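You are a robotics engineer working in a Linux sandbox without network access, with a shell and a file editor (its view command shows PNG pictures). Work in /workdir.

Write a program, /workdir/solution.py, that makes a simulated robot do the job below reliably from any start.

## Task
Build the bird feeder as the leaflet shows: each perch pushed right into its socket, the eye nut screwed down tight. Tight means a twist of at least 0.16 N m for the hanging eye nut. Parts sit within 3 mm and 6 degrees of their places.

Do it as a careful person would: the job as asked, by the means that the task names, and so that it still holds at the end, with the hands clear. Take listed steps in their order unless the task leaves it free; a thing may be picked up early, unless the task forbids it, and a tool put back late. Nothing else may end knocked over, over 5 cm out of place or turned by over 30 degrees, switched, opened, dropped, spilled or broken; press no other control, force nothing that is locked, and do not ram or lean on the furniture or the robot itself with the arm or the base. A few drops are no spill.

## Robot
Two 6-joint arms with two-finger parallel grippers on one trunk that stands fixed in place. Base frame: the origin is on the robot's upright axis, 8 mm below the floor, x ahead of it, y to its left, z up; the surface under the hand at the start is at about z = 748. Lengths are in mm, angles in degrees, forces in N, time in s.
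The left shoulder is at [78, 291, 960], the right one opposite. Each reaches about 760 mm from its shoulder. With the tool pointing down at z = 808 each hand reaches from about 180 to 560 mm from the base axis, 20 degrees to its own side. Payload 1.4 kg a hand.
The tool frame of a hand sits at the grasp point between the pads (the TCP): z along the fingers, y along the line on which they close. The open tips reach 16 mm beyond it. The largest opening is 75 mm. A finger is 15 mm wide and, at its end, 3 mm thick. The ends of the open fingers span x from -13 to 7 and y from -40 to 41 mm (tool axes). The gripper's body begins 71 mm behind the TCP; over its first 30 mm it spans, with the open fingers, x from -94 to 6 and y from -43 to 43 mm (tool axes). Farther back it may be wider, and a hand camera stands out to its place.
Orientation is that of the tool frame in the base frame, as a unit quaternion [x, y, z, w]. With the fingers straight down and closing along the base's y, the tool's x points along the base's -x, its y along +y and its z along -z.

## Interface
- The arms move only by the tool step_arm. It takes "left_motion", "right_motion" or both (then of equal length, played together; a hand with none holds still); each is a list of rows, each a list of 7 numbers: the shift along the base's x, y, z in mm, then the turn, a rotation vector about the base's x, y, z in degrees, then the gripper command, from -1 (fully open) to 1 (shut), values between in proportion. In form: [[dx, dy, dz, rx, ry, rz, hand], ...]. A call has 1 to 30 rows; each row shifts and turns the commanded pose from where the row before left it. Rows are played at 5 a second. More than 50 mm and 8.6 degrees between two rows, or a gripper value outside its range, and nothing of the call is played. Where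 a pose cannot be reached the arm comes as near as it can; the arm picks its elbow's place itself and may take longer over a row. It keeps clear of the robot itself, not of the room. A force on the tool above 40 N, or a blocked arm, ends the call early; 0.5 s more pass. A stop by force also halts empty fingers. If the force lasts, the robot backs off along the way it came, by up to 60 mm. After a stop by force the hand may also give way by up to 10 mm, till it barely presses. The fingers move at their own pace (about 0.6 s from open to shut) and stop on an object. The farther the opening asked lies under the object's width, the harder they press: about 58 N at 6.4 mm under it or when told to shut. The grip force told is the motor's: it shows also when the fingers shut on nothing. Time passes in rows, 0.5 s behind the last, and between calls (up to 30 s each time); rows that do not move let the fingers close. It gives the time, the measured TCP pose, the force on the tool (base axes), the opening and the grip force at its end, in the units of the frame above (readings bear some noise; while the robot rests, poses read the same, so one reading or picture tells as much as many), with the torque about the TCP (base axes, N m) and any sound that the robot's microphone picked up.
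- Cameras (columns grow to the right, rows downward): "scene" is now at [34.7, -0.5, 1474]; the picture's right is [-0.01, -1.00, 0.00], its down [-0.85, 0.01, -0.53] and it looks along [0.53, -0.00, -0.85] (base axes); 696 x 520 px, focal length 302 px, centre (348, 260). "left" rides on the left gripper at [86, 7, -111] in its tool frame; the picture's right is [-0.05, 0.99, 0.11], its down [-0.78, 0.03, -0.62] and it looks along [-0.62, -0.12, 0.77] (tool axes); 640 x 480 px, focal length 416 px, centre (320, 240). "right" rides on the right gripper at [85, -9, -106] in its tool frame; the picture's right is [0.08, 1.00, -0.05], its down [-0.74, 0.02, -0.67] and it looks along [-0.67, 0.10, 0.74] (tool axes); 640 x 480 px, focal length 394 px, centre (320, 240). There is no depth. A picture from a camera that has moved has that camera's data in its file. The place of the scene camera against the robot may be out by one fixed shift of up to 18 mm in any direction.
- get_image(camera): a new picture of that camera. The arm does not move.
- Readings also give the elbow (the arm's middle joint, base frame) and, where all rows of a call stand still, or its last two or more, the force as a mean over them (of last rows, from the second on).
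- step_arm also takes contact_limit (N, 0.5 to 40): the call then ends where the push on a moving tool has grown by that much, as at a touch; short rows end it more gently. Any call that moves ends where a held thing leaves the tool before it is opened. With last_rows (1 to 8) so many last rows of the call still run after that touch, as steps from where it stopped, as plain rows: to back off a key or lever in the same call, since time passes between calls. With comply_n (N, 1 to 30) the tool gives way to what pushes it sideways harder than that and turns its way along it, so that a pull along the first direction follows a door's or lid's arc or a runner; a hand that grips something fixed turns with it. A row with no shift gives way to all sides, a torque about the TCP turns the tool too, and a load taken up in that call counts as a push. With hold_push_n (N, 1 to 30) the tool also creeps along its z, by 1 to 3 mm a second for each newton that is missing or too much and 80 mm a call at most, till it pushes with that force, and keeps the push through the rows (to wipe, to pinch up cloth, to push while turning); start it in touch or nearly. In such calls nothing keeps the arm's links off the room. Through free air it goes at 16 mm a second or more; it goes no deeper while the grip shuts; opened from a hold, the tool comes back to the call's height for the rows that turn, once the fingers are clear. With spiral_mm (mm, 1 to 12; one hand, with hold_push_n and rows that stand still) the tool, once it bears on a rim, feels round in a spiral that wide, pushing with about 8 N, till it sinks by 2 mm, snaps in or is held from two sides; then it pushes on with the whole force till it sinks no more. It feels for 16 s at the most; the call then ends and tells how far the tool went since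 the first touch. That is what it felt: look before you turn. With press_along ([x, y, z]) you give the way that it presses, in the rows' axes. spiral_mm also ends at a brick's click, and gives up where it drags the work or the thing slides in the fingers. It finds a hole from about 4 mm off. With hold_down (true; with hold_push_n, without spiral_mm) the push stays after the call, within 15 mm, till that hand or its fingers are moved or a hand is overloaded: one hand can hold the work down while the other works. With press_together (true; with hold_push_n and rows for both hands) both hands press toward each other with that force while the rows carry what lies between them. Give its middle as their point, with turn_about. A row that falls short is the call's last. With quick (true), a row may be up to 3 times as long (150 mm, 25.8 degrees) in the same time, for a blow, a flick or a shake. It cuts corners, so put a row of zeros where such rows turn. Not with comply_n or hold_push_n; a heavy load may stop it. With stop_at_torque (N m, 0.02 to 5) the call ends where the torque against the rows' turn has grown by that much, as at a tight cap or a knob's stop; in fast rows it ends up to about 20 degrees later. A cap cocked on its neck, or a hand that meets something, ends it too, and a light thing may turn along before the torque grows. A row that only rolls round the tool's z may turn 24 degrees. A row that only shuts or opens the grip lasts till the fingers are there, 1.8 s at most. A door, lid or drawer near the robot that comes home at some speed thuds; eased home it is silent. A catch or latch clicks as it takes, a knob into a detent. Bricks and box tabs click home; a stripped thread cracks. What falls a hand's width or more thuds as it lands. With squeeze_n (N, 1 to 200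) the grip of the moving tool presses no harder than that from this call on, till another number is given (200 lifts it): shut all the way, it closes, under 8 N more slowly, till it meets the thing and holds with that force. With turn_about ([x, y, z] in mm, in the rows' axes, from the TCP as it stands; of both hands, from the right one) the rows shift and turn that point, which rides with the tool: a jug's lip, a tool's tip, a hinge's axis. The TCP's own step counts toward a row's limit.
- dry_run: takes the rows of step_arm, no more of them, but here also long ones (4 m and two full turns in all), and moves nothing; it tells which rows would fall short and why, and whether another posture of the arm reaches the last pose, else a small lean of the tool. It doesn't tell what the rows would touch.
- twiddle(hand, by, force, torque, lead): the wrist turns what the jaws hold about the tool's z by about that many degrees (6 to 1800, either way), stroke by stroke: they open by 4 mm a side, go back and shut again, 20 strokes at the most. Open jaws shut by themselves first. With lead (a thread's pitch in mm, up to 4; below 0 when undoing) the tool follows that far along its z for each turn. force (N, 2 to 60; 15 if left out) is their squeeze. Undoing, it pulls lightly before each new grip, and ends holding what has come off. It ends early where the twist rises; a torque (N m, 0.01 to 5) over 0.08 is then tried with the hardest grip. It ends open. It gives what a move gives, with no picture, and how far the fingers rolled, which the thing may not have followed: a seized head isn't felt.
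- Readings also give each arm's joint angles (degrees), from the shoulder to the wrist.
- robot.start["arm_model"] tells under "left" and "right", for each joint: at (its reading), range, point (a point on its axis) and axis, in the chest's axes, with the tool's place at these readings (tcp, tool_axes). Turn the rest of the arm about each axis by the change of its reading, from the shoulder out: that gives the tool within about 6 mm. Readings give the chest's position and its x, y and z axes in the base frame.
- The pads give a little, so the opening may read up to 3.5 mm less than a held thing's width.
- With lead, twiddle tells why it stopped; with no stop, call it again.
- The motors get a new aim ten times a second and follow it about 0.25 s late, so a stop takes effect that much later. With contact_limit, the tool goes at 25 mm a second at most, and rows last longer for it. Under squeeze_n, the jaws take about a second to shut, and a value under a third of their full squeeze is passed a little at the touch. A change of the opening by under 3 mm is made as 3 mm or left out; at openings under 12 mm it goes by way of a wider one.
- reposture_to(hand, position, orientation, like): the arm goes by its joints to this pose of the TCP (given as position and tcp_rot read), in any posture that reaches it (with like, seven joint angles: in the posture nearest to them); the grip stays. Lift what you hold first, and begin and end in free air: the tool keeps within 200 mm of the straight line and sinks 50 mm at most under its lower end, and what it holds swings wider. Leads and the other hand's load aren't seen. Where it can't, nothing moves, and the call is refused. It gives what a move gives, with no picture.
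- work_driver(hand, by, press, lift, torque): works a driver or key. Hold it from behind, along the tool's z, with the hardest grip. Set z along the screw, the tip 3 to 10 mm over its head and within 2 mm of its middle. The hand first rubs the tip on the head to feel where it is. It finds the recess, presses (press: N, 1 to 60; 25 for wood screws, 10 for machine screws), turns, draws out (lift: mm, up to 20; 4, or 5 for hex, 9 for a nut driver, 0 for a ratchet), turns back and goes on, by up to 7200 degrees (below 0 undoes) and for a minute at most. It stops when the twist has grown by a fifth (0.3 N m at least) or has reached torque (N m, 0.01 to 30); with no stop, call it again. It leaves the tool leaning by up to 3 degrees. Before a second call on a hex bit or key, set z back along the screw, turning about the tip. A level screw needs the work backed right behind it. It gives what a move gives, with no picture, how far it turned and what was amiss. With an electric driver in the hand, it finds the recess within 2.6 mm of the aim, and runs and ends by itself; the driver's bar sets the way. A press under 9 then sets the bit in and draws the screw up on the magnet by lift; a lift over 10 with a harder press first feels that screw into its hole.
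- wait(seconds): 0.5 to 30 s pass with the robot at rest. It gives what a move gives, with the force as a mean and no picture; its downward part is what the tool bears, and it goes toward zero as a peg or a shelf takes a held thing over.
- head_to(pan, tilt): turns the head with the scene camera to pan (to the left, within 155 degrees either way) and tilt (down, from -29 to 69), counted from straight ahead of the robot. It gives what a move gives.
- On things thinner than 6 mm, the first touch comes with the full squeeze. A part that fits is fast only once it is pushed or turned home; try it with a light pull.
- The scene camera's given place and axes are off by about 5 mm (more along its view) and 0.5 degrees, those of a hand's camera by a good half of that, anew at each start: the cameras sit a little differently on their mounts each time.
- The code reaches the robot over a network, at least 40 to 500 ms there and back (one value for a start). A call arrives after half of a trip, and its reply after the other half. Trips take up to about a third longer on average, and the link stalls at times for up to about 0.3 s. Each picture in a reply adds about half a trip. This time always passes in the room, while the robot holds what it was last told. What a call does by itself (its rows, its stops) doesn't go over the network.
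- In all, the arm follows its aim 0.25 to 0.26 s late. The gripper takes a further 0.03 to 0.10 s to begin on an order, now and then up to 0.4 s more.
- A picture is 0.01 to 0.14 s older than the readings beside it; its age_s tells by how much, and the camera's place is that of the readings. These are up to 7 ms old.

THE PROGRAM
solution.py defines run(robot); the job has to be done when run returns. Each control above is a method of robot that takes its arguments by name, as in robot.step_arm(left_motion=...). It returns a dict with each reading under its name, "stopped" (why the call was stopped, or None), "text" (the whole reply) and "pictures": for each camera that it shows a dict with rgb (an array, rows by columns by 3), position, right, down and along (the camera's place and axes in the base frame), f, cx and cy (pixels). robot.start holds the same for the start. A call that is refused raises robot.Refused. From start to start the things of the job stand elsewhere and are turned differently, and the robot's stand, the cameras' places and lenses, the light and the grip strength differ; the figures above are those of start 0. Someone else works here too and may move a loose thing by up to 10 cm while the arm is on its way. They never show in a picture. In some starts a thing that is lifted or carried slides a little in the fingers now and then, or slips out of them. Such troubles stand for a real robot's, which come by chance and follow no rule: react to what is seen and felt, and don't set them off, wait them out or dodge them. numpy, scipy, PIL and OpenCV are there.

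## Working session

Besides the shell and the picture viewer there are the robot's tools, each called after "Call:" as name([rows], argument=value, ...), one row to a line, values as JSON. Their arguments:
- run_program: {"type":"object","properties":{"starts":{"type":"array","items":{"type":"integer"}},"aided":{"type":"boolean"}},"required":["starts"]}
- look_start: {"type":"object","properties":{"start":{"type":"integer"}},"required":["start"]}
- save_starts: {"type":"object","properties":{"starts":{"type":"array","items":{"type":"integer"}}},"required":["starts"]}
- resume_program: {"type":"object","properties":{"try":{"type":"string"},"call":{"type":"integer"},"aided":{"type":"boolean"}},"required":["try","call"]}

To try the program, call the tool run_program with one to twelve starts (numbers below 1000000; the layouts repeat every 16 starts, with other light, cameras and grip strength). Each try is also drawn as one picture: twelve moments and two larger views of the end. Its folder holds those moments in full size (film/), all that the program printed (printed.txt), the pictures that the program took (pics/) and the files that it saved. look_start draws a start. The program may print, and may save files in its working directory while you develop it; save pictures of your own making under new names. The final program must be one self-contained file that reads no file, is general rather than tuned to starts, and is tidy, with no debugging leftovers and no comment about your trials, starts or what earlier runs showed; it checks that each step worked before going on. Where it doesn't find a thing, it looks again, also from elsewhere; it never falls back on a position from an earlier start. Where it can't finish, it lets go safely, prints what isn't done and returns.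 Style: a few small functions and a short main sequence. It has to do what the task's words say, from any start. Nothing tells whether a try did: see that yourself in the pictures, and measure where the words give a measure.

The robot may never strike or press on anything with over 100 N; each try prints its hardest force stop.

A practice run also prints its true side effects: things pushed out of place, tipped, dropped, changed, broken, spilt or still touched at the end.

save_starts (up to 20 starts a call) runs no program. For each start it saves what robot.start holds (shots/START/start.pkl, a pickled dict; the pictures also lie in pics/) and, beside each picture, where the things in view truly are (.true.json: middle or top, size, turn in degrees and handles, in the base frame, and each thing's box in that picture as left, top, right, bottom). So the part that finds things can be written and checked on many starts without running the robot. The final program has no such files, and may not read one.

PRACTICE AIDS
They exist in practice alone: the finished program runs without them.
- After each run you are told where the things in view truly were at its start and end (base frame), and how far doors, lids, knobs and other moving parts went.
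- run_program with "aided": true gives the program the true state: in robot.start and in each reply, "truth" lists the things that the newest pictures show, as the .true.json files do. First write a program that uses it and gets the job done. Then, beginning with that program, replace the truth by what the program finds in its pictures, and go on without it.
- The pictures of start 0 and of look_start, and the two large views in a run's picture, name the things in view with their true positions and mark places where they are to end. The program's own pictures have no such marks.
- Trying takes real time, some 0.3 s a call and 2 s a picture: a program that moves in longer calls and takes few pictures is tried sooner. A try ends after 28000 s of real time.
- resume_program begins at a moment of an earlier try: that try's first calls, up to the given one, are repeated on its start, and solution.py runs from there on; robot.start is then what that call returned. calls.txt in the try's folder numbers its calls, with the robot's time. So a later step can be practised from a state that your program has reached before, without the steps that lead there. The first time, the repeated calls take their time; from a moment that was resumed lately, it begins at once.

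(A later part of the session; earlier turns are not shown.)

View /workdir/tmp/m.png

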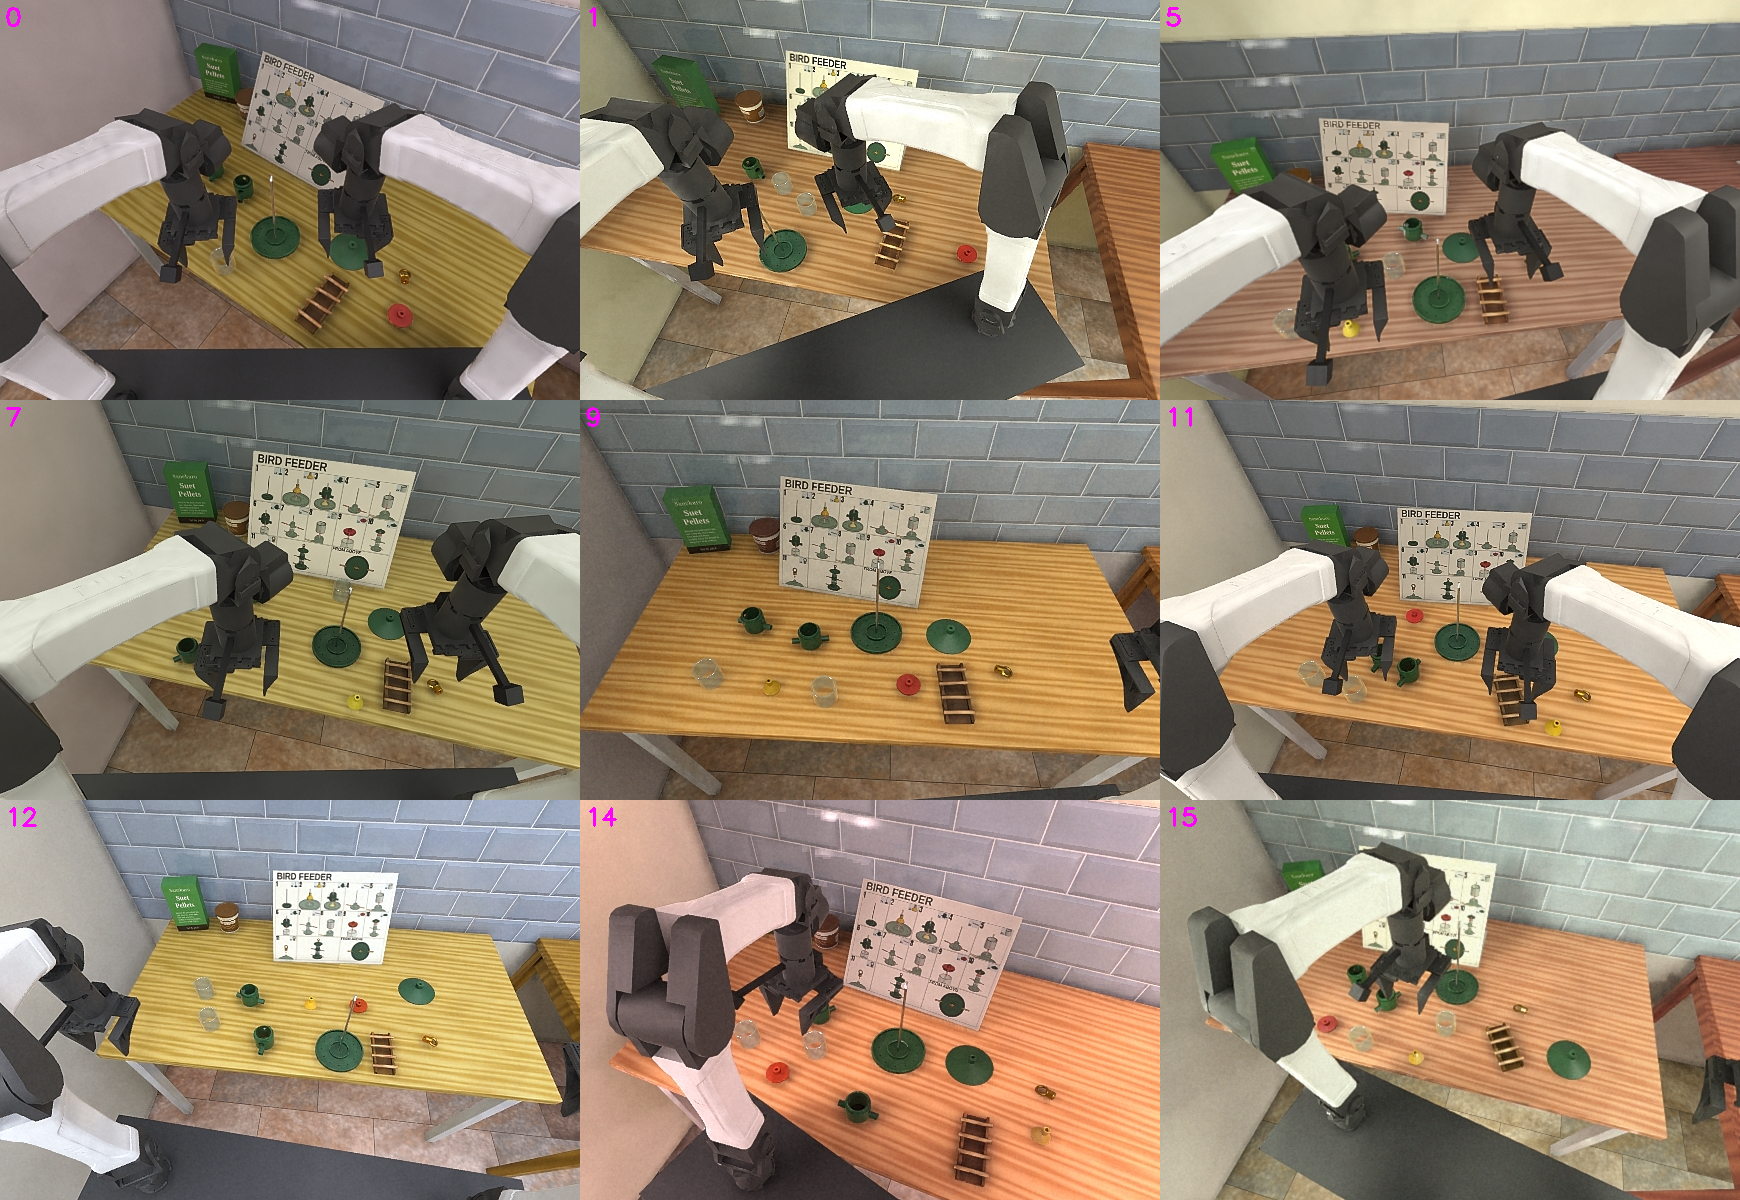

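```bash
cd /workdir; ls; wc -l src/*.py tools/*.py; cat src/a_geometry.py src/b_shapes.py
```

```text
exp.py
pics
runs
shots
solution.py
src
start0
tmp
tools
    98 src/a_geometry.py
   128 src/b_shapes.py
    84 src/c_belief.py
   151 src/d_arm.py
   167 src/e_vision.py
    52 src/f_world.py
   204 src/g_motion.py
   176 src/h_handling.py
    75 src/i_stack.py
    57 tools/ba.py
    49 tools/ba2.py
    47 tools/boxpnp.py
    10 tools/common.py
    73 tools/dev.py
    30 tools/em.py
    17 tools/em2.py
    16 tools/em3.py
    14 tools/em4.py
    29 tools/jd.py
    12 tools/jl.py
    35 tools/kin.py
    20 tools/lag.py
    33 tools/lagfit.py
    34 tools/lib0.py
    52 tools/mock.py
    19 tools/mont.py
    13 tools/ov.py
    19 tools/plot.py
    24 tools/stiff.py
    33 tools/study.py
    41 tools/study2.py
    23 tools/t1.py
     9 tools/t2.py
    11 tools/tab.py
    99 tools/vis.py
  1954 total
"""Builds the bird feeder: cone, ring, perches, tube, ring, perches, tube, lid, roof, eye nut.

One Kalman filter holds the errors of both arms and the cameras together with the poses of all
parts. It is fed by fitting the parts' outlines to the pictures. All planning is done in the
true frame and turned into the arms' own readings at the last moment. Units: mm, degrees, N.
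"""
import cv2
import numpy as np
from scipy.spatial import ConvexHull, cKDTree
from scipy.spatial.transform import Rotation

X, Y, Z = np.eye(3)
RAD = np.pi / 180
inv, norm = np.linalg.inv, np.linalg.norm


class Trouble(Exception):
    """A step that did not work and cannot be made good where it was noticed."""


# ---------------------------------------------------------------- geometry

def pose(shift=(0, 0, 0), turn=(0, 0, 0)):
    """Rigid transforms from shifts and rotation vectors."""
    shift, turn = np.broadcast_arrays(np.asarray(shift, float), np.asarray(turn, float))
    result = np.zeros(shift.shape[:-1] + (4, 4))
    matrices = Rotation.from_rotvec(turn.reshape(-1, 3) * RAD).as_matrix()
    result[..., :3, :3] = matrices.reshape(turn.shape + (3,))
    result[..., :3, 3] = shift
    result[..., 3, 3] = 1
    return result


def spin(axis, angle):
    return pose(turn=np.multiply.outer(angle, axis))


def slide(axis, length):
    return pose(np.multiply.outer(length, axis))


def apply(transform, points):
    return points @ np.swapaxes(transform[..., :3, :3], -1, -2) + (
        transform[..., None, :3, 3] if np.ndim(points) > 1 else transform[..., :3, 3])


def origin(transform):
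    return transform[..., :3, 3]


def difference(goal, start):
    """Shift and rotation vector, in base axes, that lead from one pose to another."""
    turn = Rotation.from_matrix(goal[..., :3, :3] @ np.swapaxes(start[..., :3, :3], -1, -2))
    return np.concatenate([origin(goal) - origin(start), turn.as_rotvec() / RAD], -1)


def nudged(start, step):
    """The inverse of difference."""
    result = spin(1, step[..., 3:]) @ start
    result[..., :3, 3] = origin(start) + step[..., :3]
    return result


def adjoint(frame):
    """Maps a small motion in a frame's own axes to a twist about the base origin."""
    axes = frame[:3, :3]
    return np.block([[axes, np.cross(origin(frame), axes.T).T * RAD], [0 * axes, axes * RAD]])


def azimuth(vector):
    return np.arctan2(vector[..., 1], vector[..., 0]) / RAD


def wrap(angle, period=360):
    return (angle + period / 2) % period - period / 2


def unit(vectors):
    return vectors / (norm(vectors, axis=-1, keepdims=True) + 1e-12)


def grid(*ranges):
    return [values.ravel() for values in np.meshgrid(*ranges, indexing="ij")]


def box(xs, ys, zs):
    return np.array(grid(xs, ys, zs), float).T


def thinned(points, step):
    return points[np.unique(np.rint(points / step), axis=0, return_index=True)[1]]


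def aimed(heading, pitch):
    """Tool orientation with level jaws, leaning forward from straight down by pitch."""
    return spin(Z, heading) @ spin(Y, 180 - np.asarray(pitch, float))


# ---------------------------------------------------------------- shapes

class Solid:
    """A body of revolution, given by its (radius, height) outline."""

    def __init__(self, outline, frame=np.eye(4)):
        self.outline, self.frame = np.array(outline, float), frame
        self.low, (self.radius, self.high) = self.outline[:, 1].min() - 1, self.outline.max(0) + 1
        section = np.zeros((int(4 * (self.high - self.low)) + 2, int(4 * self.radius) + 2), np.uint8)
        cv2.fillPoly(section, [np.rint(4 * (self.outline - (0, self.low))).astype(np.int32)], 1)
        self.section = cv2.erode(section, np.ones((3, 3), np.uint8))

    def revolve(self, planar, angles):
        """(radius, height) vectors turned to the given angles, in the part's axes."""
        radius, height, angles = np.broadcast_arrays(*np.transpose(planar), angles)
        return np.c_[radius * np.cos(angles), radius * np.sin(angles), height] @ self.frame[:3, :3].T

    def cloud(self, step=9):
        """Points all over the surface."""
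        points = []
        for a, b in zip(self.outline, np.roll(self.outline, -1, 0)):
            for corner in np.linspace(a, b, int(norm(b - a) / step) + 1, endpoint=False):
                count = int(2 * np.pi * corner[0] / step) + 3
                points.append(self.revolve(corner, np.arange(count) * 2 * np.pi / count))
        return np.vstack(points) + origin(self.frame)

    def hides(self, points, eye):
        """Which of the points this solid hides from the eye."""
        points, eye = apply(inv(self.frame), points), apply(inv(self.frame), eye)
        rays = unit(eye - points) + 1e-9
        a, b = (rays[:, :2] ** 2).sum(1), (points[:, :2] * rays[:, :2]).sum(1)
        root = np.sqrt(np.maximum(b * b - a * ((points[:, :2] ** 2).sum(1) - self.radius ** 2), 0))
        caps = np.sort((np.array([self.low, self.high]) - points[:, 2:]) / rays[:, 2:])
        near = np.maximum(np.maximum((-b - root) / a, caps[:, 0]), 0.3)
        far = np.minimum(np.minimum((-b + root) / a, caps[:, 1]), norm(eye - points, axis=1))
        hit = far > near
        depths = near[hit, None] + (far - near)[hit, None] * np.linspace(0, 1, 60) ** 1.5
        samples = points[hit, None] + depths[..., None] * rays[hit, None]
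        rows = np.rint(4 * (samples[..., 2] - self.low)).astype(int)
        hit[hit] = self.section[rows, np.rint(4 * norm(samples[..., :2], axis=2)).astype(int)].any(1)
        return hit

    def edges(self, eye, step):
        """Rows of point, tangent, outward normal and 1 (silhouette) or 0 (crease) seen from the eye."""
        eye = apply(inv(self.frame), eye)
        reach, bearing = np.hypot(*eye[:2]) + 1e-9, np.arctan2(eye[1], eye[0])
        sides = np.roll(self.outline, -1, 0) - self.outline
        normals = unit(sides[:, ::-1] * (1, -1))
        rows = []
        for i, (radius, height) in enumerate(self.outline):
            angles = np.linspace(0, 2 * np.pi, max(12, int(2 * np.pi * radius / step)), endpoint=False)
            before, after = (n[0] * (reach * np.cos(angles - bearing) - radius) + n[1] * (eye[2] - height) > 0
                             for n in (normals[i - 1], normals[i]))
            silhouette = (before != after) & (sides[i - 1] @ normals[i] > 0)
            keep = (silhouette | before & after & (normals[i - 1] @ normals[i] < 0.8)) & (radius > 0)
            rows.append(np.c_[self.revolve((radius, height), angles), self.revolve((1, 0), angles + np.pi / 2),
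                              self.revolve(normals[i - 1] + normals[i], angles), silhouette][keep])
            graze = (radius - normals[i, 1] * (eye[2] - height) / max(normals[i, 0], 1e-6)) / reach
            count = int(norm(sides[i]) / step + 0.7)
            if normals[i, 0] > 0.05 and abs(graze) < 1 and count:
                along = self.outline[i] + np.outer((np.arange(count) + 0.5) / count, sides[i])
                for angle in bearing + np.arccos(graze) * np.array([1, -1]):
                    angles = np.full(count, angle)
                    rows.append(np.c_[self.revolve(along, angles), self.revolve(unit(sides[i]), angles),
                                      self.revolve(normals[i], angles), np.ones(count)])
        rows = np.vstack(rows)
        rows[:, :3] += origin(self.frame)
        return rows


# The kit at nominal size; the true size is estimated as one common scale.
ROD_TOP, SOCKET_HEIGHT, SOCKET_MOUTH, SOCKET_FLOOR, PERCH_HALF, EYE_HEIGHT = 247, 15.7, 48, 30, 35, 28.5
SOCKET = [(0, 28.6), (7.7, 28.6), (7.7, SOCKET_MOUTH), (5.5, SOCKET_MOUTH), (4.2, 46.1),
          (4.2, SOCKET_FLOOR), (0, SOCKET_FLOOR)]
EYE = [(13 + 3.1 * np.cos(a), 3.1 * np.sin(a)) for a in np.arange(0, 360, 36) * RAD]
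SHAPES = {
    "base": [Solid([(0, 0), (68.8, 0), (69.7, 0.8), (69.7, 11.4), (65.9, 11.4), (65.9, 3.9), (28.7, 3.9),
                    (28.7, 10.9), (25.3, 10.9), (25.3, 3.9), (0, 3.9)]),
             Solid([(0, 3.9), (3, 3.9), (3, 229), (2.7, 229.5), (2.7, ROD_TOP), (0, ROD_TOP)])],
    "cone": [Solid([(3.6, 0), (20.5, 0), (20.5, 3), (7.4, 20), (7.4, 34.8), (3.6, 34.8)])],
    "ring": [Solid([(21.8, 0), (23.9, 0), (25, 1), (25, 6.6), (28.8, 6.6), (28.8, 50.8), (25, 50.8), (25, 56.4),
                    (23.9, 57.9), (21.8, 57.9)]),
             Solid(SOCKET, pose(SOCKET_HEIGHT * Z, 90 * Y)), Solid(SOCKET, pose(SOCKET_HEIGHT * Z, -90 * Y))],
    "tube": [Solid([(25.6, 0), (28.9, 0), (28.9, 49.5), (25.6, 49.5)])],
    "lid": [Solid([(3.4, 0), (23.3, 0), (24.1, 0.6), (24.1, 7.2), (28.8, 7.2), (28.8, 11.4), (8.8, 11.9),
                   (8.8, 23.7), (3.4, 23.7)])],
    "roof": [Solid([(3.5, 19.9), (57, 0), (59.9, 0), (59.9, 2.6), (11.3, 21.8), (11.3, 35.4), (3.5, 35.4)])],
    "perch": [Solid([(0, -PERCH_HALF), (3, -PERCH_HALF), (4, -33.3), (4, 33.3), (3, PERCH_HALF), (0, PERCH_HALF)],
                    spin(Y, 90))],
    "nut": [Solid([(2.8, 0), (9.8, 0), (9.8, 16.3), (0, 16.3), (0, 12), (2.8, 12)]),
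            Solid(EYE, pose(EYE_HEIGHT * Z, 90 * X))],
}
CLOUDS = {kind: thinned(np.vstack([solid.cloud() for solid in solids]), 5) for kind, solids in SHAPES.items()}


class Hull:
    """A convex piece of the robot, or of what it carries."""

    def __init__(self, *points):
        hull = ConvexHull(np.vstack(points))
        self.corners = hull.points[hull.vertices]
        self.planes = np.unique(hull.equations.round(3), axis=0).astype(np.float32)
        faces = hull.points[hull.simplices]
        self.cloud = thinned(np.linspace(faces, np.roll(faces, 1, 1), 16).reshape(-1, 3), 20)

    def distance(self, frames, points):
        """A lower bound on the distance to the points, for the piece in each of the frames."""
        reach = apply(frames, self.corners)
        near = points[((points > reach.min((0, 1)) - 60) & (points < reach.max((0, 1)) + 60)).all(1)]
        planes = self.planes @ inv(frames).astype(np.float32)
        gaps = planes @ np.c_[near, np.ones(len(near))].T.astype(np.float32)
        return gaps.max(1).min(1, initial=60)


LOADS = {kind: Hull(box(*np.transpose([cloud.min(0), cloud.max(0)])) * 1.03) for kind, cloud in CLOUDS.items()}
KNUCKLE = [(6, 0, -15), (6, 5, -15), (-24, 0, -15), (-24, 11, -15), (-8, 11, -15)]
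FINGER = [Hull(box((-6, 5), (0, 3), [16]), KNUCKLE),
          Hull(KNUCKLE, box([6], (0, 10), [-66]), box((-60, -28), (0, 37), [-52]), box((-94, -28), (0, 37), [-66]))]
PALM = [Hull(box((-94, 6), (-43, 43), (-71, -101))), Hull(box((-78, -10), (-34, 34), (-101, -200)))]
LENS = Hull(box((-14, 14), (-14, 14), (-27, 2)))
BOOM = Hull(box([-15], (-12, 12), (-115, -140)), box([95], (-20, 20), (-120, -135)))
UPPER_ARM = Hull(box((-40, 40), (-45, 45), (80, 300)))
FOREARM = Hull(box((-95, 35), (-45, 45), (-35, 60)), box((-95, -25), (-45, 45), [280]))
WRIST = Hull(box((-65, 45), (-40, 40), (-30, 110)))
PLATFORM = np.vstack([box([165], np.arange(-470, 471, 20), np.arange(755, 896, 20)),
                      box([85, 105, 125, 145], np.arange(-470, 471, 20), [895])])
```

```bash
cd /workdir; cat src/c_belief.py src/d_arm.py
```

```text
# ---------------------------------------------------------------- the estimate

class Belief:
    """Mean and covariance of everything that is uncertain."""

    def __init__(self, size=256):
        self.mean, self.cov, self.used = np.zeros(size), np.zeros((size, size)), 0

    def add(self, spread):
        index = np.arange(self.used, self.used + len(spread))
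        self.used += len(spread)
        self.fade(index, spread, 0)
        return index

    def fade(self, index, spread, keep):
        """Lets entries drift toward zero with the given spread; keep = 0 forgets them wholly."""
        self.mean[index] *= keep
        self.cov[index] *= keep
        self.cov[:, index] *= keep
        self.cov[index, index] += (1 - keep ** 2) * np.square(spread)

    def gain(self, jacobian, information):
        spread = jacobian @ self.cov @ jacobian.T
        return self.cov @ jacobian.T @ inv(np.eye(len(spread)) + information @ spread)

    def tighten(self, jacobian, information):
        self.cov -= self.gain(jacobian, information) @ information @ jacobian @ self.cov
        self.cov = (self.cov + self.cov.T) / 2

    def observe(self, jacobian, misfit, noise):
        information = np.diag(1 / np.square(noise))
        self.mean = self.mean + self.gain(jacobian, information) @ information @ misfit
        self.tighten(jacobian, information)


class Frame:
    """An uncertain pose that rides on its parent frame."""

    def __init__(self, belief, parent, place, spread):
        self.belief, self.index = belief, belief.add(spread)
        self.put(parent, place, spread)

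    def put(self, parent, place, spread):
        """Forgets what was known: the frame is now at about this place in the base frame."""
        self.parent, self.nominal = parent, inv(parent.pose()) @ place if parent else place
        self.belief.fade(self.index, spread, 0)

    def loosen(self, spread):
        self.belief.cov[self.index, self.index] += np.square(spread)

    def local(self):
        return self.nominal @ pose(*self.belief.mean[self.index].reshape(2, 3))

    def pose(self):
        return self.parent.pose() @ self.local() if self.parent else self.local()

    def jacobian(self):
        """The frame's twist for each entry of the belief."""
        result = self.parent.jacobian() if self.parent else np.zeros((6, len(self.belief.mean)))
        result[:, self.index] = adjoint(self.pose())
        return result


class Part(Frame):
    def __init__(self, world, kind, place, spread):
        super().__init__(world.belief, world.table, place, spread)
        self.kind, self.world = kind, world

    def shape(self):
        """The transform from the nominal shape to the base frame."""
        return self.pose() @ np.diag([self.world.scale] * 3 + [1])

    def point(self, *local):
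        return apply(self.shape(), np.array(local, float))

    def cloud(self):
        return apply(self.shape(), CLOUDS[self.kind])

    def resting(self, spread):
        """The uncertainty of this part where it lies loose, for a given one along the table."""
        return {"nut": (spread, 1, spread, 3, 2 * spread, 3), "perch": (spread, spread, 1.5, 0, 0.5, 1.5 * spread),
                "ring": (spread, spread, 0.05, 0.02, 0.02, 2 * spread)}.get(self.kind, (spread, spread, 0.05, 0.02, 0.02, 0))


# ---------------------------------------------------------------- the arms

JOINT_AXES = np.array([Z, Y, Y, Y, X, Z])
JOINT_SHIFTS = np.array([(0, 0, 0), (20, 0, 0), (0, 0, 264), (-60, 0, 245), (0, 0, 74), (0, 0, 0)])
JOINT_LIMITS = np.array([(-140, -85, 18, -88, -88, -118), (140, 118, 170, 88, 88, 118)])
WRIST_TO_TCP = pose((44, 0, 166.4))
MASSES = [(1, (0, 0, 132), 1.3), (2, (-30, 0, 122), 1.0), (3, (0, 0, 37), 0.4), (5, (4, 0, 66), 1.0)]
BACKLASH = np.array([0.12, 0, 0, 0, 0.06, 0.02])
JOINT_PLAY = (0.06, 0.05, 0.06, 0.1, 0.1, 0.1)
STIFFNESS = np.array([80, 80, 80, 10, 10, 10]) * RAD * 1000
WIDE_OPEN = 75


def link_frames(shoulder, joints):
    """The frames of the six links and of the tool."""
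    frames = [shoulder]
    for i in range(6):
        frames.append(frames[-1] @ pose(JOINT_SHIFTS[i], np.multiply.outer(joints[..., i], JOINT_AXES[i])))
    return frames[1:] + [frames[-1] @ WRIST_TO_TCP]


def joint_angles(shoulder, tools):
    """Joint angles for tool poses, and by how many mm each pose lies inside the arm's reach."""
    wrist = inv(shoulder) @ tools @ inv(WRIST_TO_TCP)
    pan = azimuth(origin(wrist))
    planar = spin(Z, -pan) @ wrist
    euler = Rotation.from_matrix(planar[..., :3, :3].reshape(-1, 3, 3)).as_euler("YXZ", degrees=True)
    pitch, yaw, roll = (angle.reshape(np.shape(pan)) for angle in euler.T)
    out = planar[..., 0, 3] - 20 - 74 * np.sin(pitch * RAD)
    up = planar[..., 2, 3] - 74 * np.cos(pitch * RAD)
    upper, fore, span = 264, np.hypot(60, 245), np.hypot(out, up)
    bend = np.arccos(np.clip((span ** 2 - upper ** 2 - fore ** 2) / (2 * upper * fore), -1, 1))
    lift = (np.arctan2(out, up) - np.arctan2(fore * np.sin(bend), upper + fore * np.cos(bend))) / RAD
    elbow = (bend + np.arctan2(60, 245)) / RAD
    return np.stack([pan, lift, elbow, wrap(pitch - lift - elbow), yaw, roll], -1), upper + fore - span


def gravity_torques(joints):
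    frames = link_frames(np.eye(4), joints)
    torques = np.zeros(np.shape(joints))
    for link, centre, mass in MASSES:
        for i in range(1, min(link, 4) + 1):
            lever = apply(frames[link], np.array(centre)) - origin(frames[i])
            torques[..., i] += (np.cross(lever, -0.0098 * mass * Z) * (frames[i][..., :3, :3] @ JOINT_AXES[i])).sum(-1)
    return torques


def levers(frames, point):
    """How fast each joint moves the point, in mm a radian."""
    return np.stack([np.cross(frame[..., :3, :3] @ axis, point - origin(frame))
                     for frame, axis in zip(frames, JOINT_AXES)], -2)


def yielding(joints, force):
    """By how much the joints' commands must lead for the tool to exert this force."""
    frames = link_frames(np.eye(4), joints)
    return (levers(frames, origin(frames[-1])) * force).sum(-1) / STIFFNESS


class Lag(Belief):
    """Learns how far the soft joints stay behind their commands, from weight and from friction."""
    LOCAL = np.array([0.08, 0.15, 0.1, 0.25, 0.12, 0.12])
    SCATTER = np.array([0.12, 0.2, 0.4, 0.35, 0.15, 0.15])

    def __init__(self):
        super().__init__(24)
        self.local = self.add(self.LOCAL)
        self.add([0, 0.04, 0.03, 0.2, 0.2, 0] + [0.06] * 6 + [0, 0.015, 0, 0, 0, 0])
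        self.mean[6:] = [0, -0.02, -0.01, -0.15, 0, 0] + [0.26, 0.26, 0.28, 0.3, 0.4, 0.33] + [0, 0.06, 0, 0, 0, 0]

    def terms(self, joints, sides):
        torques = gravity_torques(joints)
        return np.stack(np.broadcast_arrays(1, torques, sides, sides * abs(torques)), -2)

    def predict(self, joints, sides):
        """The lag at these angles for joints that slide upward (side 1) or downward (-1)."""
        return (self.terms(joints, sides) * self.mean.reshape(4, 6)).sum(-2)

    def learn(self, joints, sides, lag, noise):
        misfit = lag - self.predict(joints, sides)
        self.observe(np.hstack([np.diag(term) for term in self.terms(joints, sides)]), misfit.clip(-1, 1),
                     noise * self.SCATTER)


def camera_pose(picture):
    axes = Rotation.from_matrix(np.transpose([picture[key] for key in ("right", "down", "along")]))
    return pose(picture["position"], axes.as_rotvec() / RAD)


class Arm:
    """One arm: what it reads, what it was told, and where its links truly are."""

    def __init__(self, belief, name, start):
        self.belief, self.name, self.load = belief, name, None
        self.mount = pose((60, 300 if name == "left" else -300, 960))
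        self.shoulder = Frame(belief, None, self.mount, (9, 9, 9, 0.5, 0.9, 0.3))
        self.offsets = belief.add((0.5, 0.7, 0.7, 2.5, 2.5, 2.5))
        self.sag = belief.add((0, 0.03, 0.03, 0.25, 0.3, 0))
        belief.mean[self.sag] = (0, 0.05, 0.03, 0.3, 0.5, 0)
        self.play = belief.add(JOINT_PLAY)
        self.aim = self.reading(start)
        self.joints, self.slack, self.lag = joint_angles(self.mount, self.aim)[0], np.zeros(6), Lag()
        self.grip, self.opening = WIDE_OPEN, WIDE_OPEN
        self.camera_mount = inv(self.aim) @ camera_pose(start["pictures"][name])
        self.camera = Frame(belief, self, self.pose() @ self.camera_mount, (2, 2, 2, 0.3, 0.3, 0.3))

    def reading(self, reply):
        turn = Rotation.from_quat(reply[self.name + "_tcp_rot"]).as_rotvec() / RAD
        return pose(reply[self.name + "_position"], turn)

    def follow(self, tool):
        """Takes in a new reading of the tool's pose."""
        joints = joint_angles(self.mount, tool)[0]
        self.slack = np.clip(self.slack - (joints - self.joints), -BACKLASH, BACKLASH)
        self.belief.fade(self.play, JOINT_PLAY, np.exp(-norm(joints - self.joints) / 25))
        self.lag.fade(self.lag.local, Lag.LOCAL, np.exp(-norm(joints - self.joints) / 150))
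        self.joints = joints

    def errors(self, joints):
        mean = self.belief.mean
        return mean[self.offsets] + mean[self.sag] * gravity_torques(joints) + mean[self.play] + self.slack

    def links(self, joints):
        return link_frames(self.shoulder.pose(), joints + self.errors(joints))

    def pose(self):
        return self.links(self.joints)[-1]

    def jacobian(self):
        result = self.shoulder.jacobian()
        twists = np.array([adjoint(link)[:, 3:] @ axis for link, axis in zip(self.links(self.joints), JOINT_AXES)]).T
        result[:, self.offsets] = result[:, self.play] = twists
        result[:, self.sag] = twists * gravity_torques(self.joints)
        return result

    def solve(self, tools):
        """The readings at which the tool truly has these poses, and the room to the arm's limits."""
        joints, reach = joint_angles(self.shoulder.pose(), tools)
        joints = joints - self.errors(joints - self.errors(joints))
        room = np.minimum(joints - JOINT_LIMITS[0], JOINT_LIMITS[1] - joints).min(-1)
        return joints, np.minimum(room, reach)

    def pieces(self, joints, opening):
        """The convex pieces of arm and hand with their frames; the four finger pieces come first."""
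        links = self.links(joints)
        tool = links[-1]
        jaws = [tool @ np.diag([1, side, 1, 1]) @ slide(Y, opening / 2) for side in (1, -1)]
        return ([(hull, jaw) for hull in FINGER for jaw in jaws] + [(hull, tool) for hull in PALM + [BOOM]]
                + [(LENS, tool @ self.camera_mount), (WRIST, links[3]), (FOREARM, links[2]), (UPPER_ARM, links[1])])
```

```bash
cd /workdir; cat src/e_vision.py src/f_world.py
```

```text
# ---------------------------------------------------------------- fitting parts to pictures

def sample(image, pixels):
    pixels = pixels.astype(np.float32)
    return cv2.remap(image, pixels[..., 0], pixels[..., 1], cv2.INTER_LINEAR, borderMode=cv2.BORDER_REPLICATE)


class View:
    """A picture, the camera that took it, and where the robot blocks the sight."""

    def __init__(self, world, picture, camera):
        self.world, self.camera, self.rgb = world, camera, picture["rgb"]
        self.focal, self.centre = picture["f"], np.array([picture["cx"], picture["cy"]]) - 0.5
        red, green, blue = cv2.split(cv2.GaussianBlur(self.rgb.astype(np.float32), (0, 0), 0.7))
        self.colour = np.dstack([0.6 * green, 1.5 * (green - red), green - blue])
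        self.robot_depth = self.draw_robot()

    def project(self, local):
        return local[..., :2] / np.maximum(local[..., 2:], 1) * self.focal + self.centre

    def draw_robot(self):
        depth = np.full(self.rgb.shape[:2], np.inf, np.float32)
        eye, outlines = inv(self.camera.pose()), []
        for arm in self.world.arms:
            pieces = arm.pieces(arm.joints, arm.opening)
            for hull, frame in pieces[:5] if arm.camera is self.camera else pieces:
                corners = apply(eye @ frame, hull.corners)
                if corners[:, 2].max() > 20:
                    outlines.append((corners[:, 2].min(), self.project(corners).clip(-3000, 3000)))
        for near, pixels in sorted(outlines, key=lambda outline: -outline[0]):
            cv2.fillConvexPoly(depth, cv2.convexHull(pixels.astype(np.int32)), float(near))
        return cv2.erode(depth, np.ones((9, 9), np.uint8))

    def edges(self, part):
        """The rows of the part's edges that should show in this picture."""
        camera, shape = self.camera.pose(), part.shape()
        eye = apply(inv(shape), origin(camera))
        step = np.clip(4 * norm(eye - CLOUDS[part.kind], axis=1).min() / self.focal, 1.2, 5)
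        rows = np.vstack([solid.edges(eye, step) for solid in SHAPES[part.kind]])
        local = apply(inv(camera) @ shape, rows[:, :3])
        pixels = self.project(local)
        keep = (local[:, 2] > 40) & (pixels > 4).all(1) & (pixels < np.array(self.rgb.shape[1::-1]) - 5).all(1)
        if not (part.kind == "perch" and part.parent is self.camera.parent):
            keep[keep] = self.robot_depth[tuple(pixels[keep, ::-1].astype(int).T)] > local[keep, 2]
        for other in self.world.parts:
            if keep.any() and (other.kind != "tube" or other is part):
                back = inv(other.shape())
                for solid in SHAPES[other.kind]:
                    keep[keep] = ~solid.hides(apply(back @ shape, rows[keep, :3]), apply(back, origin(camera)))
        return rows[keep]

    def outline(self, part, rows):
        """Pixels, outward normals and pixel motion (per shift, turn and growth of the part) of edge rows."""
        shape = inv(self.camera.pose()) @ part.shape()
        local, scale = apply(shape, rows[:, :3]), self.world.scale
        optics = np.concatenate([np.tile(np.eye(2), (len(rows), 1, 1)), -(local[:, :2] / local[:, 2:])[..., None]], 2)
        moves = optics * self.focal / local[:, 2, None, None] @ shape[:3, :3]
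        tangents, outward = (np.einsum("nij,nj->ni", moves, rows[:, k:k + 3]) for k in (3, 6))
        normals = unit(tangents[:, ::-1] * (1, -1))
        normals *= np.where((normals * outward).sum(1, keepdims=True) < 0, -1, 1)
        motion = [moves / scale, np.cross(rows[:, None, :3], moves) * RAD, moves @ rows[:, :3, None] / scale]
        return self.project(local), normals, np.concatenate(motion, 2)

    def profiles(self, pixels, normals, reach):
        """Edge strength along each normal, at half-pixel steps from -reach to reach."""
        steps = np.arange(-reach - 0.5, reach + 0.6, 0.5)
        line = pixels[:, None] + steps[:, None] * normals[:, None]
        sideways = normals[:, None, ::-1] * (1, -1)
        colours = np.mean([sample(self.colour, line + offset * sideways) for offset in (-1.5, 0, 1.5)], 0)
        brightness = cv2.blur(colours[..., 0], (17, 1)) / 0.6 + 15
        return norm(colours[:, 2:] - colours[:, :-2], axis=2) / brightness[:, 1:-1]

    def match(self, pixels, normals, reach):
        """The offset to the best edge near each pixel, and the trust in it."""
        strength = self.profiles(pixels, normals, reach + 1)
        steps = np.arange(-reach - 0.5, reach + 0.6, 0.5)
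        before, middle, after = strength[:, :-2], strength[:, 1:-1], strength[:, 2:]
        peaks = ((middle >= before) & (middle > after)) * middle
        best = np.arange(len(pixels)), (np.minimum(peaks, 0.12) * np.exp(-(steps / reach) ** 2)).argmax(1)
        bend = np.minimum(before - 2 * middle + after, -1e-9)[best]
        offsets = steps[best[1]] + np.clip(0.25 * (before - after)[best] / bend, -0.5, 0.5)
        return offsets, np.clip(peaks[best] / 0.04 - 0.4, 0, 1)

    def contrast(self, pixels, normals, width):
        """How evenly the inside of each outline differs in colour from its outside."""
        free = np.isinf(self.robot_depth).astype(np.float32)[..., None]
        tones = np.log(self.rgb.astype(np.float32) + 12)
        tones = np.dstack([tones - 0.7 * tones.mean(2, keepdims=True), free]) * free
        size = int(width) * 2 + 1
        blurred = cv2.blur(tones, (size, size))
        inner, outer = (sample(blurred, pixels + side * width * normals) for side in (-1, 1))
        steps = inner[..., :3] * outer[..., 3:] - outer[..., :3] * inner[..., 3:]
        return norm((steps / (norm(steps, axis=-1, keepdims=True) + 0.2)).mean(1), axis=-1)


def relative_jacobian(view, part):
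    """How shift, turn and growth of a part against a camera depend on the belief."""
    motion = inv(adjoint(part.pose())) @ (part.jacobian() - view.camera.jacobian())
    return np.vstack([motion, np.eye(motion.shape[1])[view.world.growth]])


def search(view, part, rows, jacobian):
    """Tries poses all over the part's uncertainty and moves the mean to the one that fits best."""
    belief, rng = view.world.belief, view.world.rng
    values, vectors = np.linalg.eigh(jacobian @ belief.cov @ jacobian.T)
    root = vectors * np.sqrt(np.maximum(values, 0))
    pixels, normals, motion = view.outline(part, rows[::len(rows) // 150 + 1])
    motion = motion @ root
    across = np.einsum("ni,nij->nj", normals, motion)
    stiffness, axes = np.linalg.eigh(across.T @ across / len(across))
    spread = np.sqrt(np.maximum(stiffness, 1e-9))
    best, blur = np.zeros(7), 1.3 * spread.max()
    while blur > 0.8:
        steps = (rng.normal(size=(900, 7)) * np.minimum(1.3, blur / spread)) @ axes.T
        tries = best + np.vstack([np.zeros(7), steps])
        if blur > 9 and part.kind != "perch" and np.ptp(pixels, axis=0).min() > 25:
            rim = rows[::len(rows) // 150 + 1, 9] > 0
            shifted = pixels[rim] + np.einsum("nij,kj->kni", motion[rim], tries)
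            scores = view.contrast(shifted, normals[rim], blur / 4)
        else:
            reach = int(3 * blur + 2)
            strength = np.minimum(view.profiles(pixels + motion @ best, normals, reach), 0.1) * 10
            strength = cv2.GaussianBlur(strength.astype(np.float32), (0, 1), max(blur / 3, 0.8))
            columns = np.rint(2 * ((tries - best) @ across.T + reach)).astype(int).clip(0, 4 * reach)
            scores = strength[np.arange(len(pixels)), columns].mean(1)
        best = tries[(scores * (1 - 0.006 * (tries ** 2).sum(1))).argmax()]
        blur /= 2
    belief.mean = belief.mean + belief.cov @ jacobian.T @ np.linalg.pinv(root, 1e-5).T @ best


def refine(view, part, rows, jacobian, prior):
    """Pulls the part's edges onto the picture's. Gives the information gained and the share that fits."""
    belief = view.world.belief
    for reach in (3, 2, 2, 2):
        pixels, normals, motion = view.outline(part, rows)
        offsets, trust = view.match(pixels, normals, reach)
        weights = trust / (1 + (offsets / (0.3 * reach)) ** 2)
        weights *= 6 * min(1, 25 / (weights.sum() + 1e-9))
        slopes = np.c_[np.einsum("ni,nij->nj", normals, motion), rows[:, 9]]
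        information, pull = slopes.T @ (slopes * weights[:, None]), slopes.T @ (weights * offsets)
        swelling = information[:7, 7] / (information[7, 7] + 10)
        information, pull = information[:7, :7] - np.outer(swelling, information[7, :7]), pull[:7] - swelling * pull[7]
        belief.mean = prior + belief.gain(jacobian, information) @ (pull + information @ jacobian @ (belief.mean - prior))
    return information, np.average((abs(offsets) < 1) * trust, weights=(1 + 2 * rows[:, 9]) * (0.5 + trust))


def fit(view, part):
    """Updates the belief from one part in one picture. None: out of sight; False: not where expected."""
    belief, prior = view.world.belief, view.world.belief.mean
    rows = view.edges(part)
    if rows[:, 9].sum() < 20:
        return None
    jacobian = relative_jacobian(view, part)
    search(view, part, rows, jacobian)
    rows = view.edges(part)
    if rows[:, 9].sum() >= 20:
        information, share = refine(view, part, rows, jacobian, prior)
        step = jacobian @ (belief.mean - prior)
        surprise = step @ np.linalg.pinv(jacobian @ belief.cov @ jacobian.T, 1e-10) @ step
        trace(view, part, rows, share, surprise)
        if share > 0.5 and surprise < 40:
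            belief.tighten(jacobian, information)
            return True
    belief.mean = prior
    return False


# ---------------------------------------------------------------- the robot in its room

FLAT = np.array([1, 1, 0, 0, 0, 0])


class World:
    """The robot's controls together with all that is known about the room."""

    def __init__(self, robot):
        self.robot, self.belief, self.rng = robot, Belief(), np.random.default_rng(0)
        self.growth = self.belief.add([0.04])[0]
        self.table = Frame(self.belief, None, slide(Z, 745), (0, 0, 7, 0, 0, 0))
        self.arms = [Arm(self.belief, name, robot.start) for name in ("left", "right")]
        self.head = Frame(self.belief, None, camera_pose(robot.start["pictures"]["scene"]), (10, 10, 12, 0.6, 0.6, 0.6))
        self.parts, self.fixtures = [], PLATFORM

    @property
    def scale(self):
        return 1 + self.belief.mean[self.growth]

    @property
    def level(self):
        return origin(self.table.pose())[2]

    def other(self, arm):
        return self.arms[arm is self.arms[0]]

    def all(self, kind):
        return [part for part in self.parts if part.kind == kind]

    def call(self, control, **arguments):
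        reply = getattr(self.robot, control)(**arguments)
        for arm in self.arms:
            arm.follow(arm.reading(reply))
            arm.opening = max(reply[arm.name + "_grip_width"], 0)
        return reply

    def view(self, arm=None):
        """A new picture from a hand's camera, or from the head's."""
        name = arm.name if arm else "scene"
        picture = self.robot.get_image(camera=name)["pictures"][name]
        if arm:
            arm.follow(camera_pose(picture) @ inv(arm.camera_mount))
        return View(self, picture, arm.camera if arm else self.head)


def look(world, arm, parts=None):
    """Fits the parts, by default all, to a new picture and tells for each whether it was found."""
    view = world.view(arm)
    return {part: fit(view, part) for part in (world.parts if parts is None else parts)}
```

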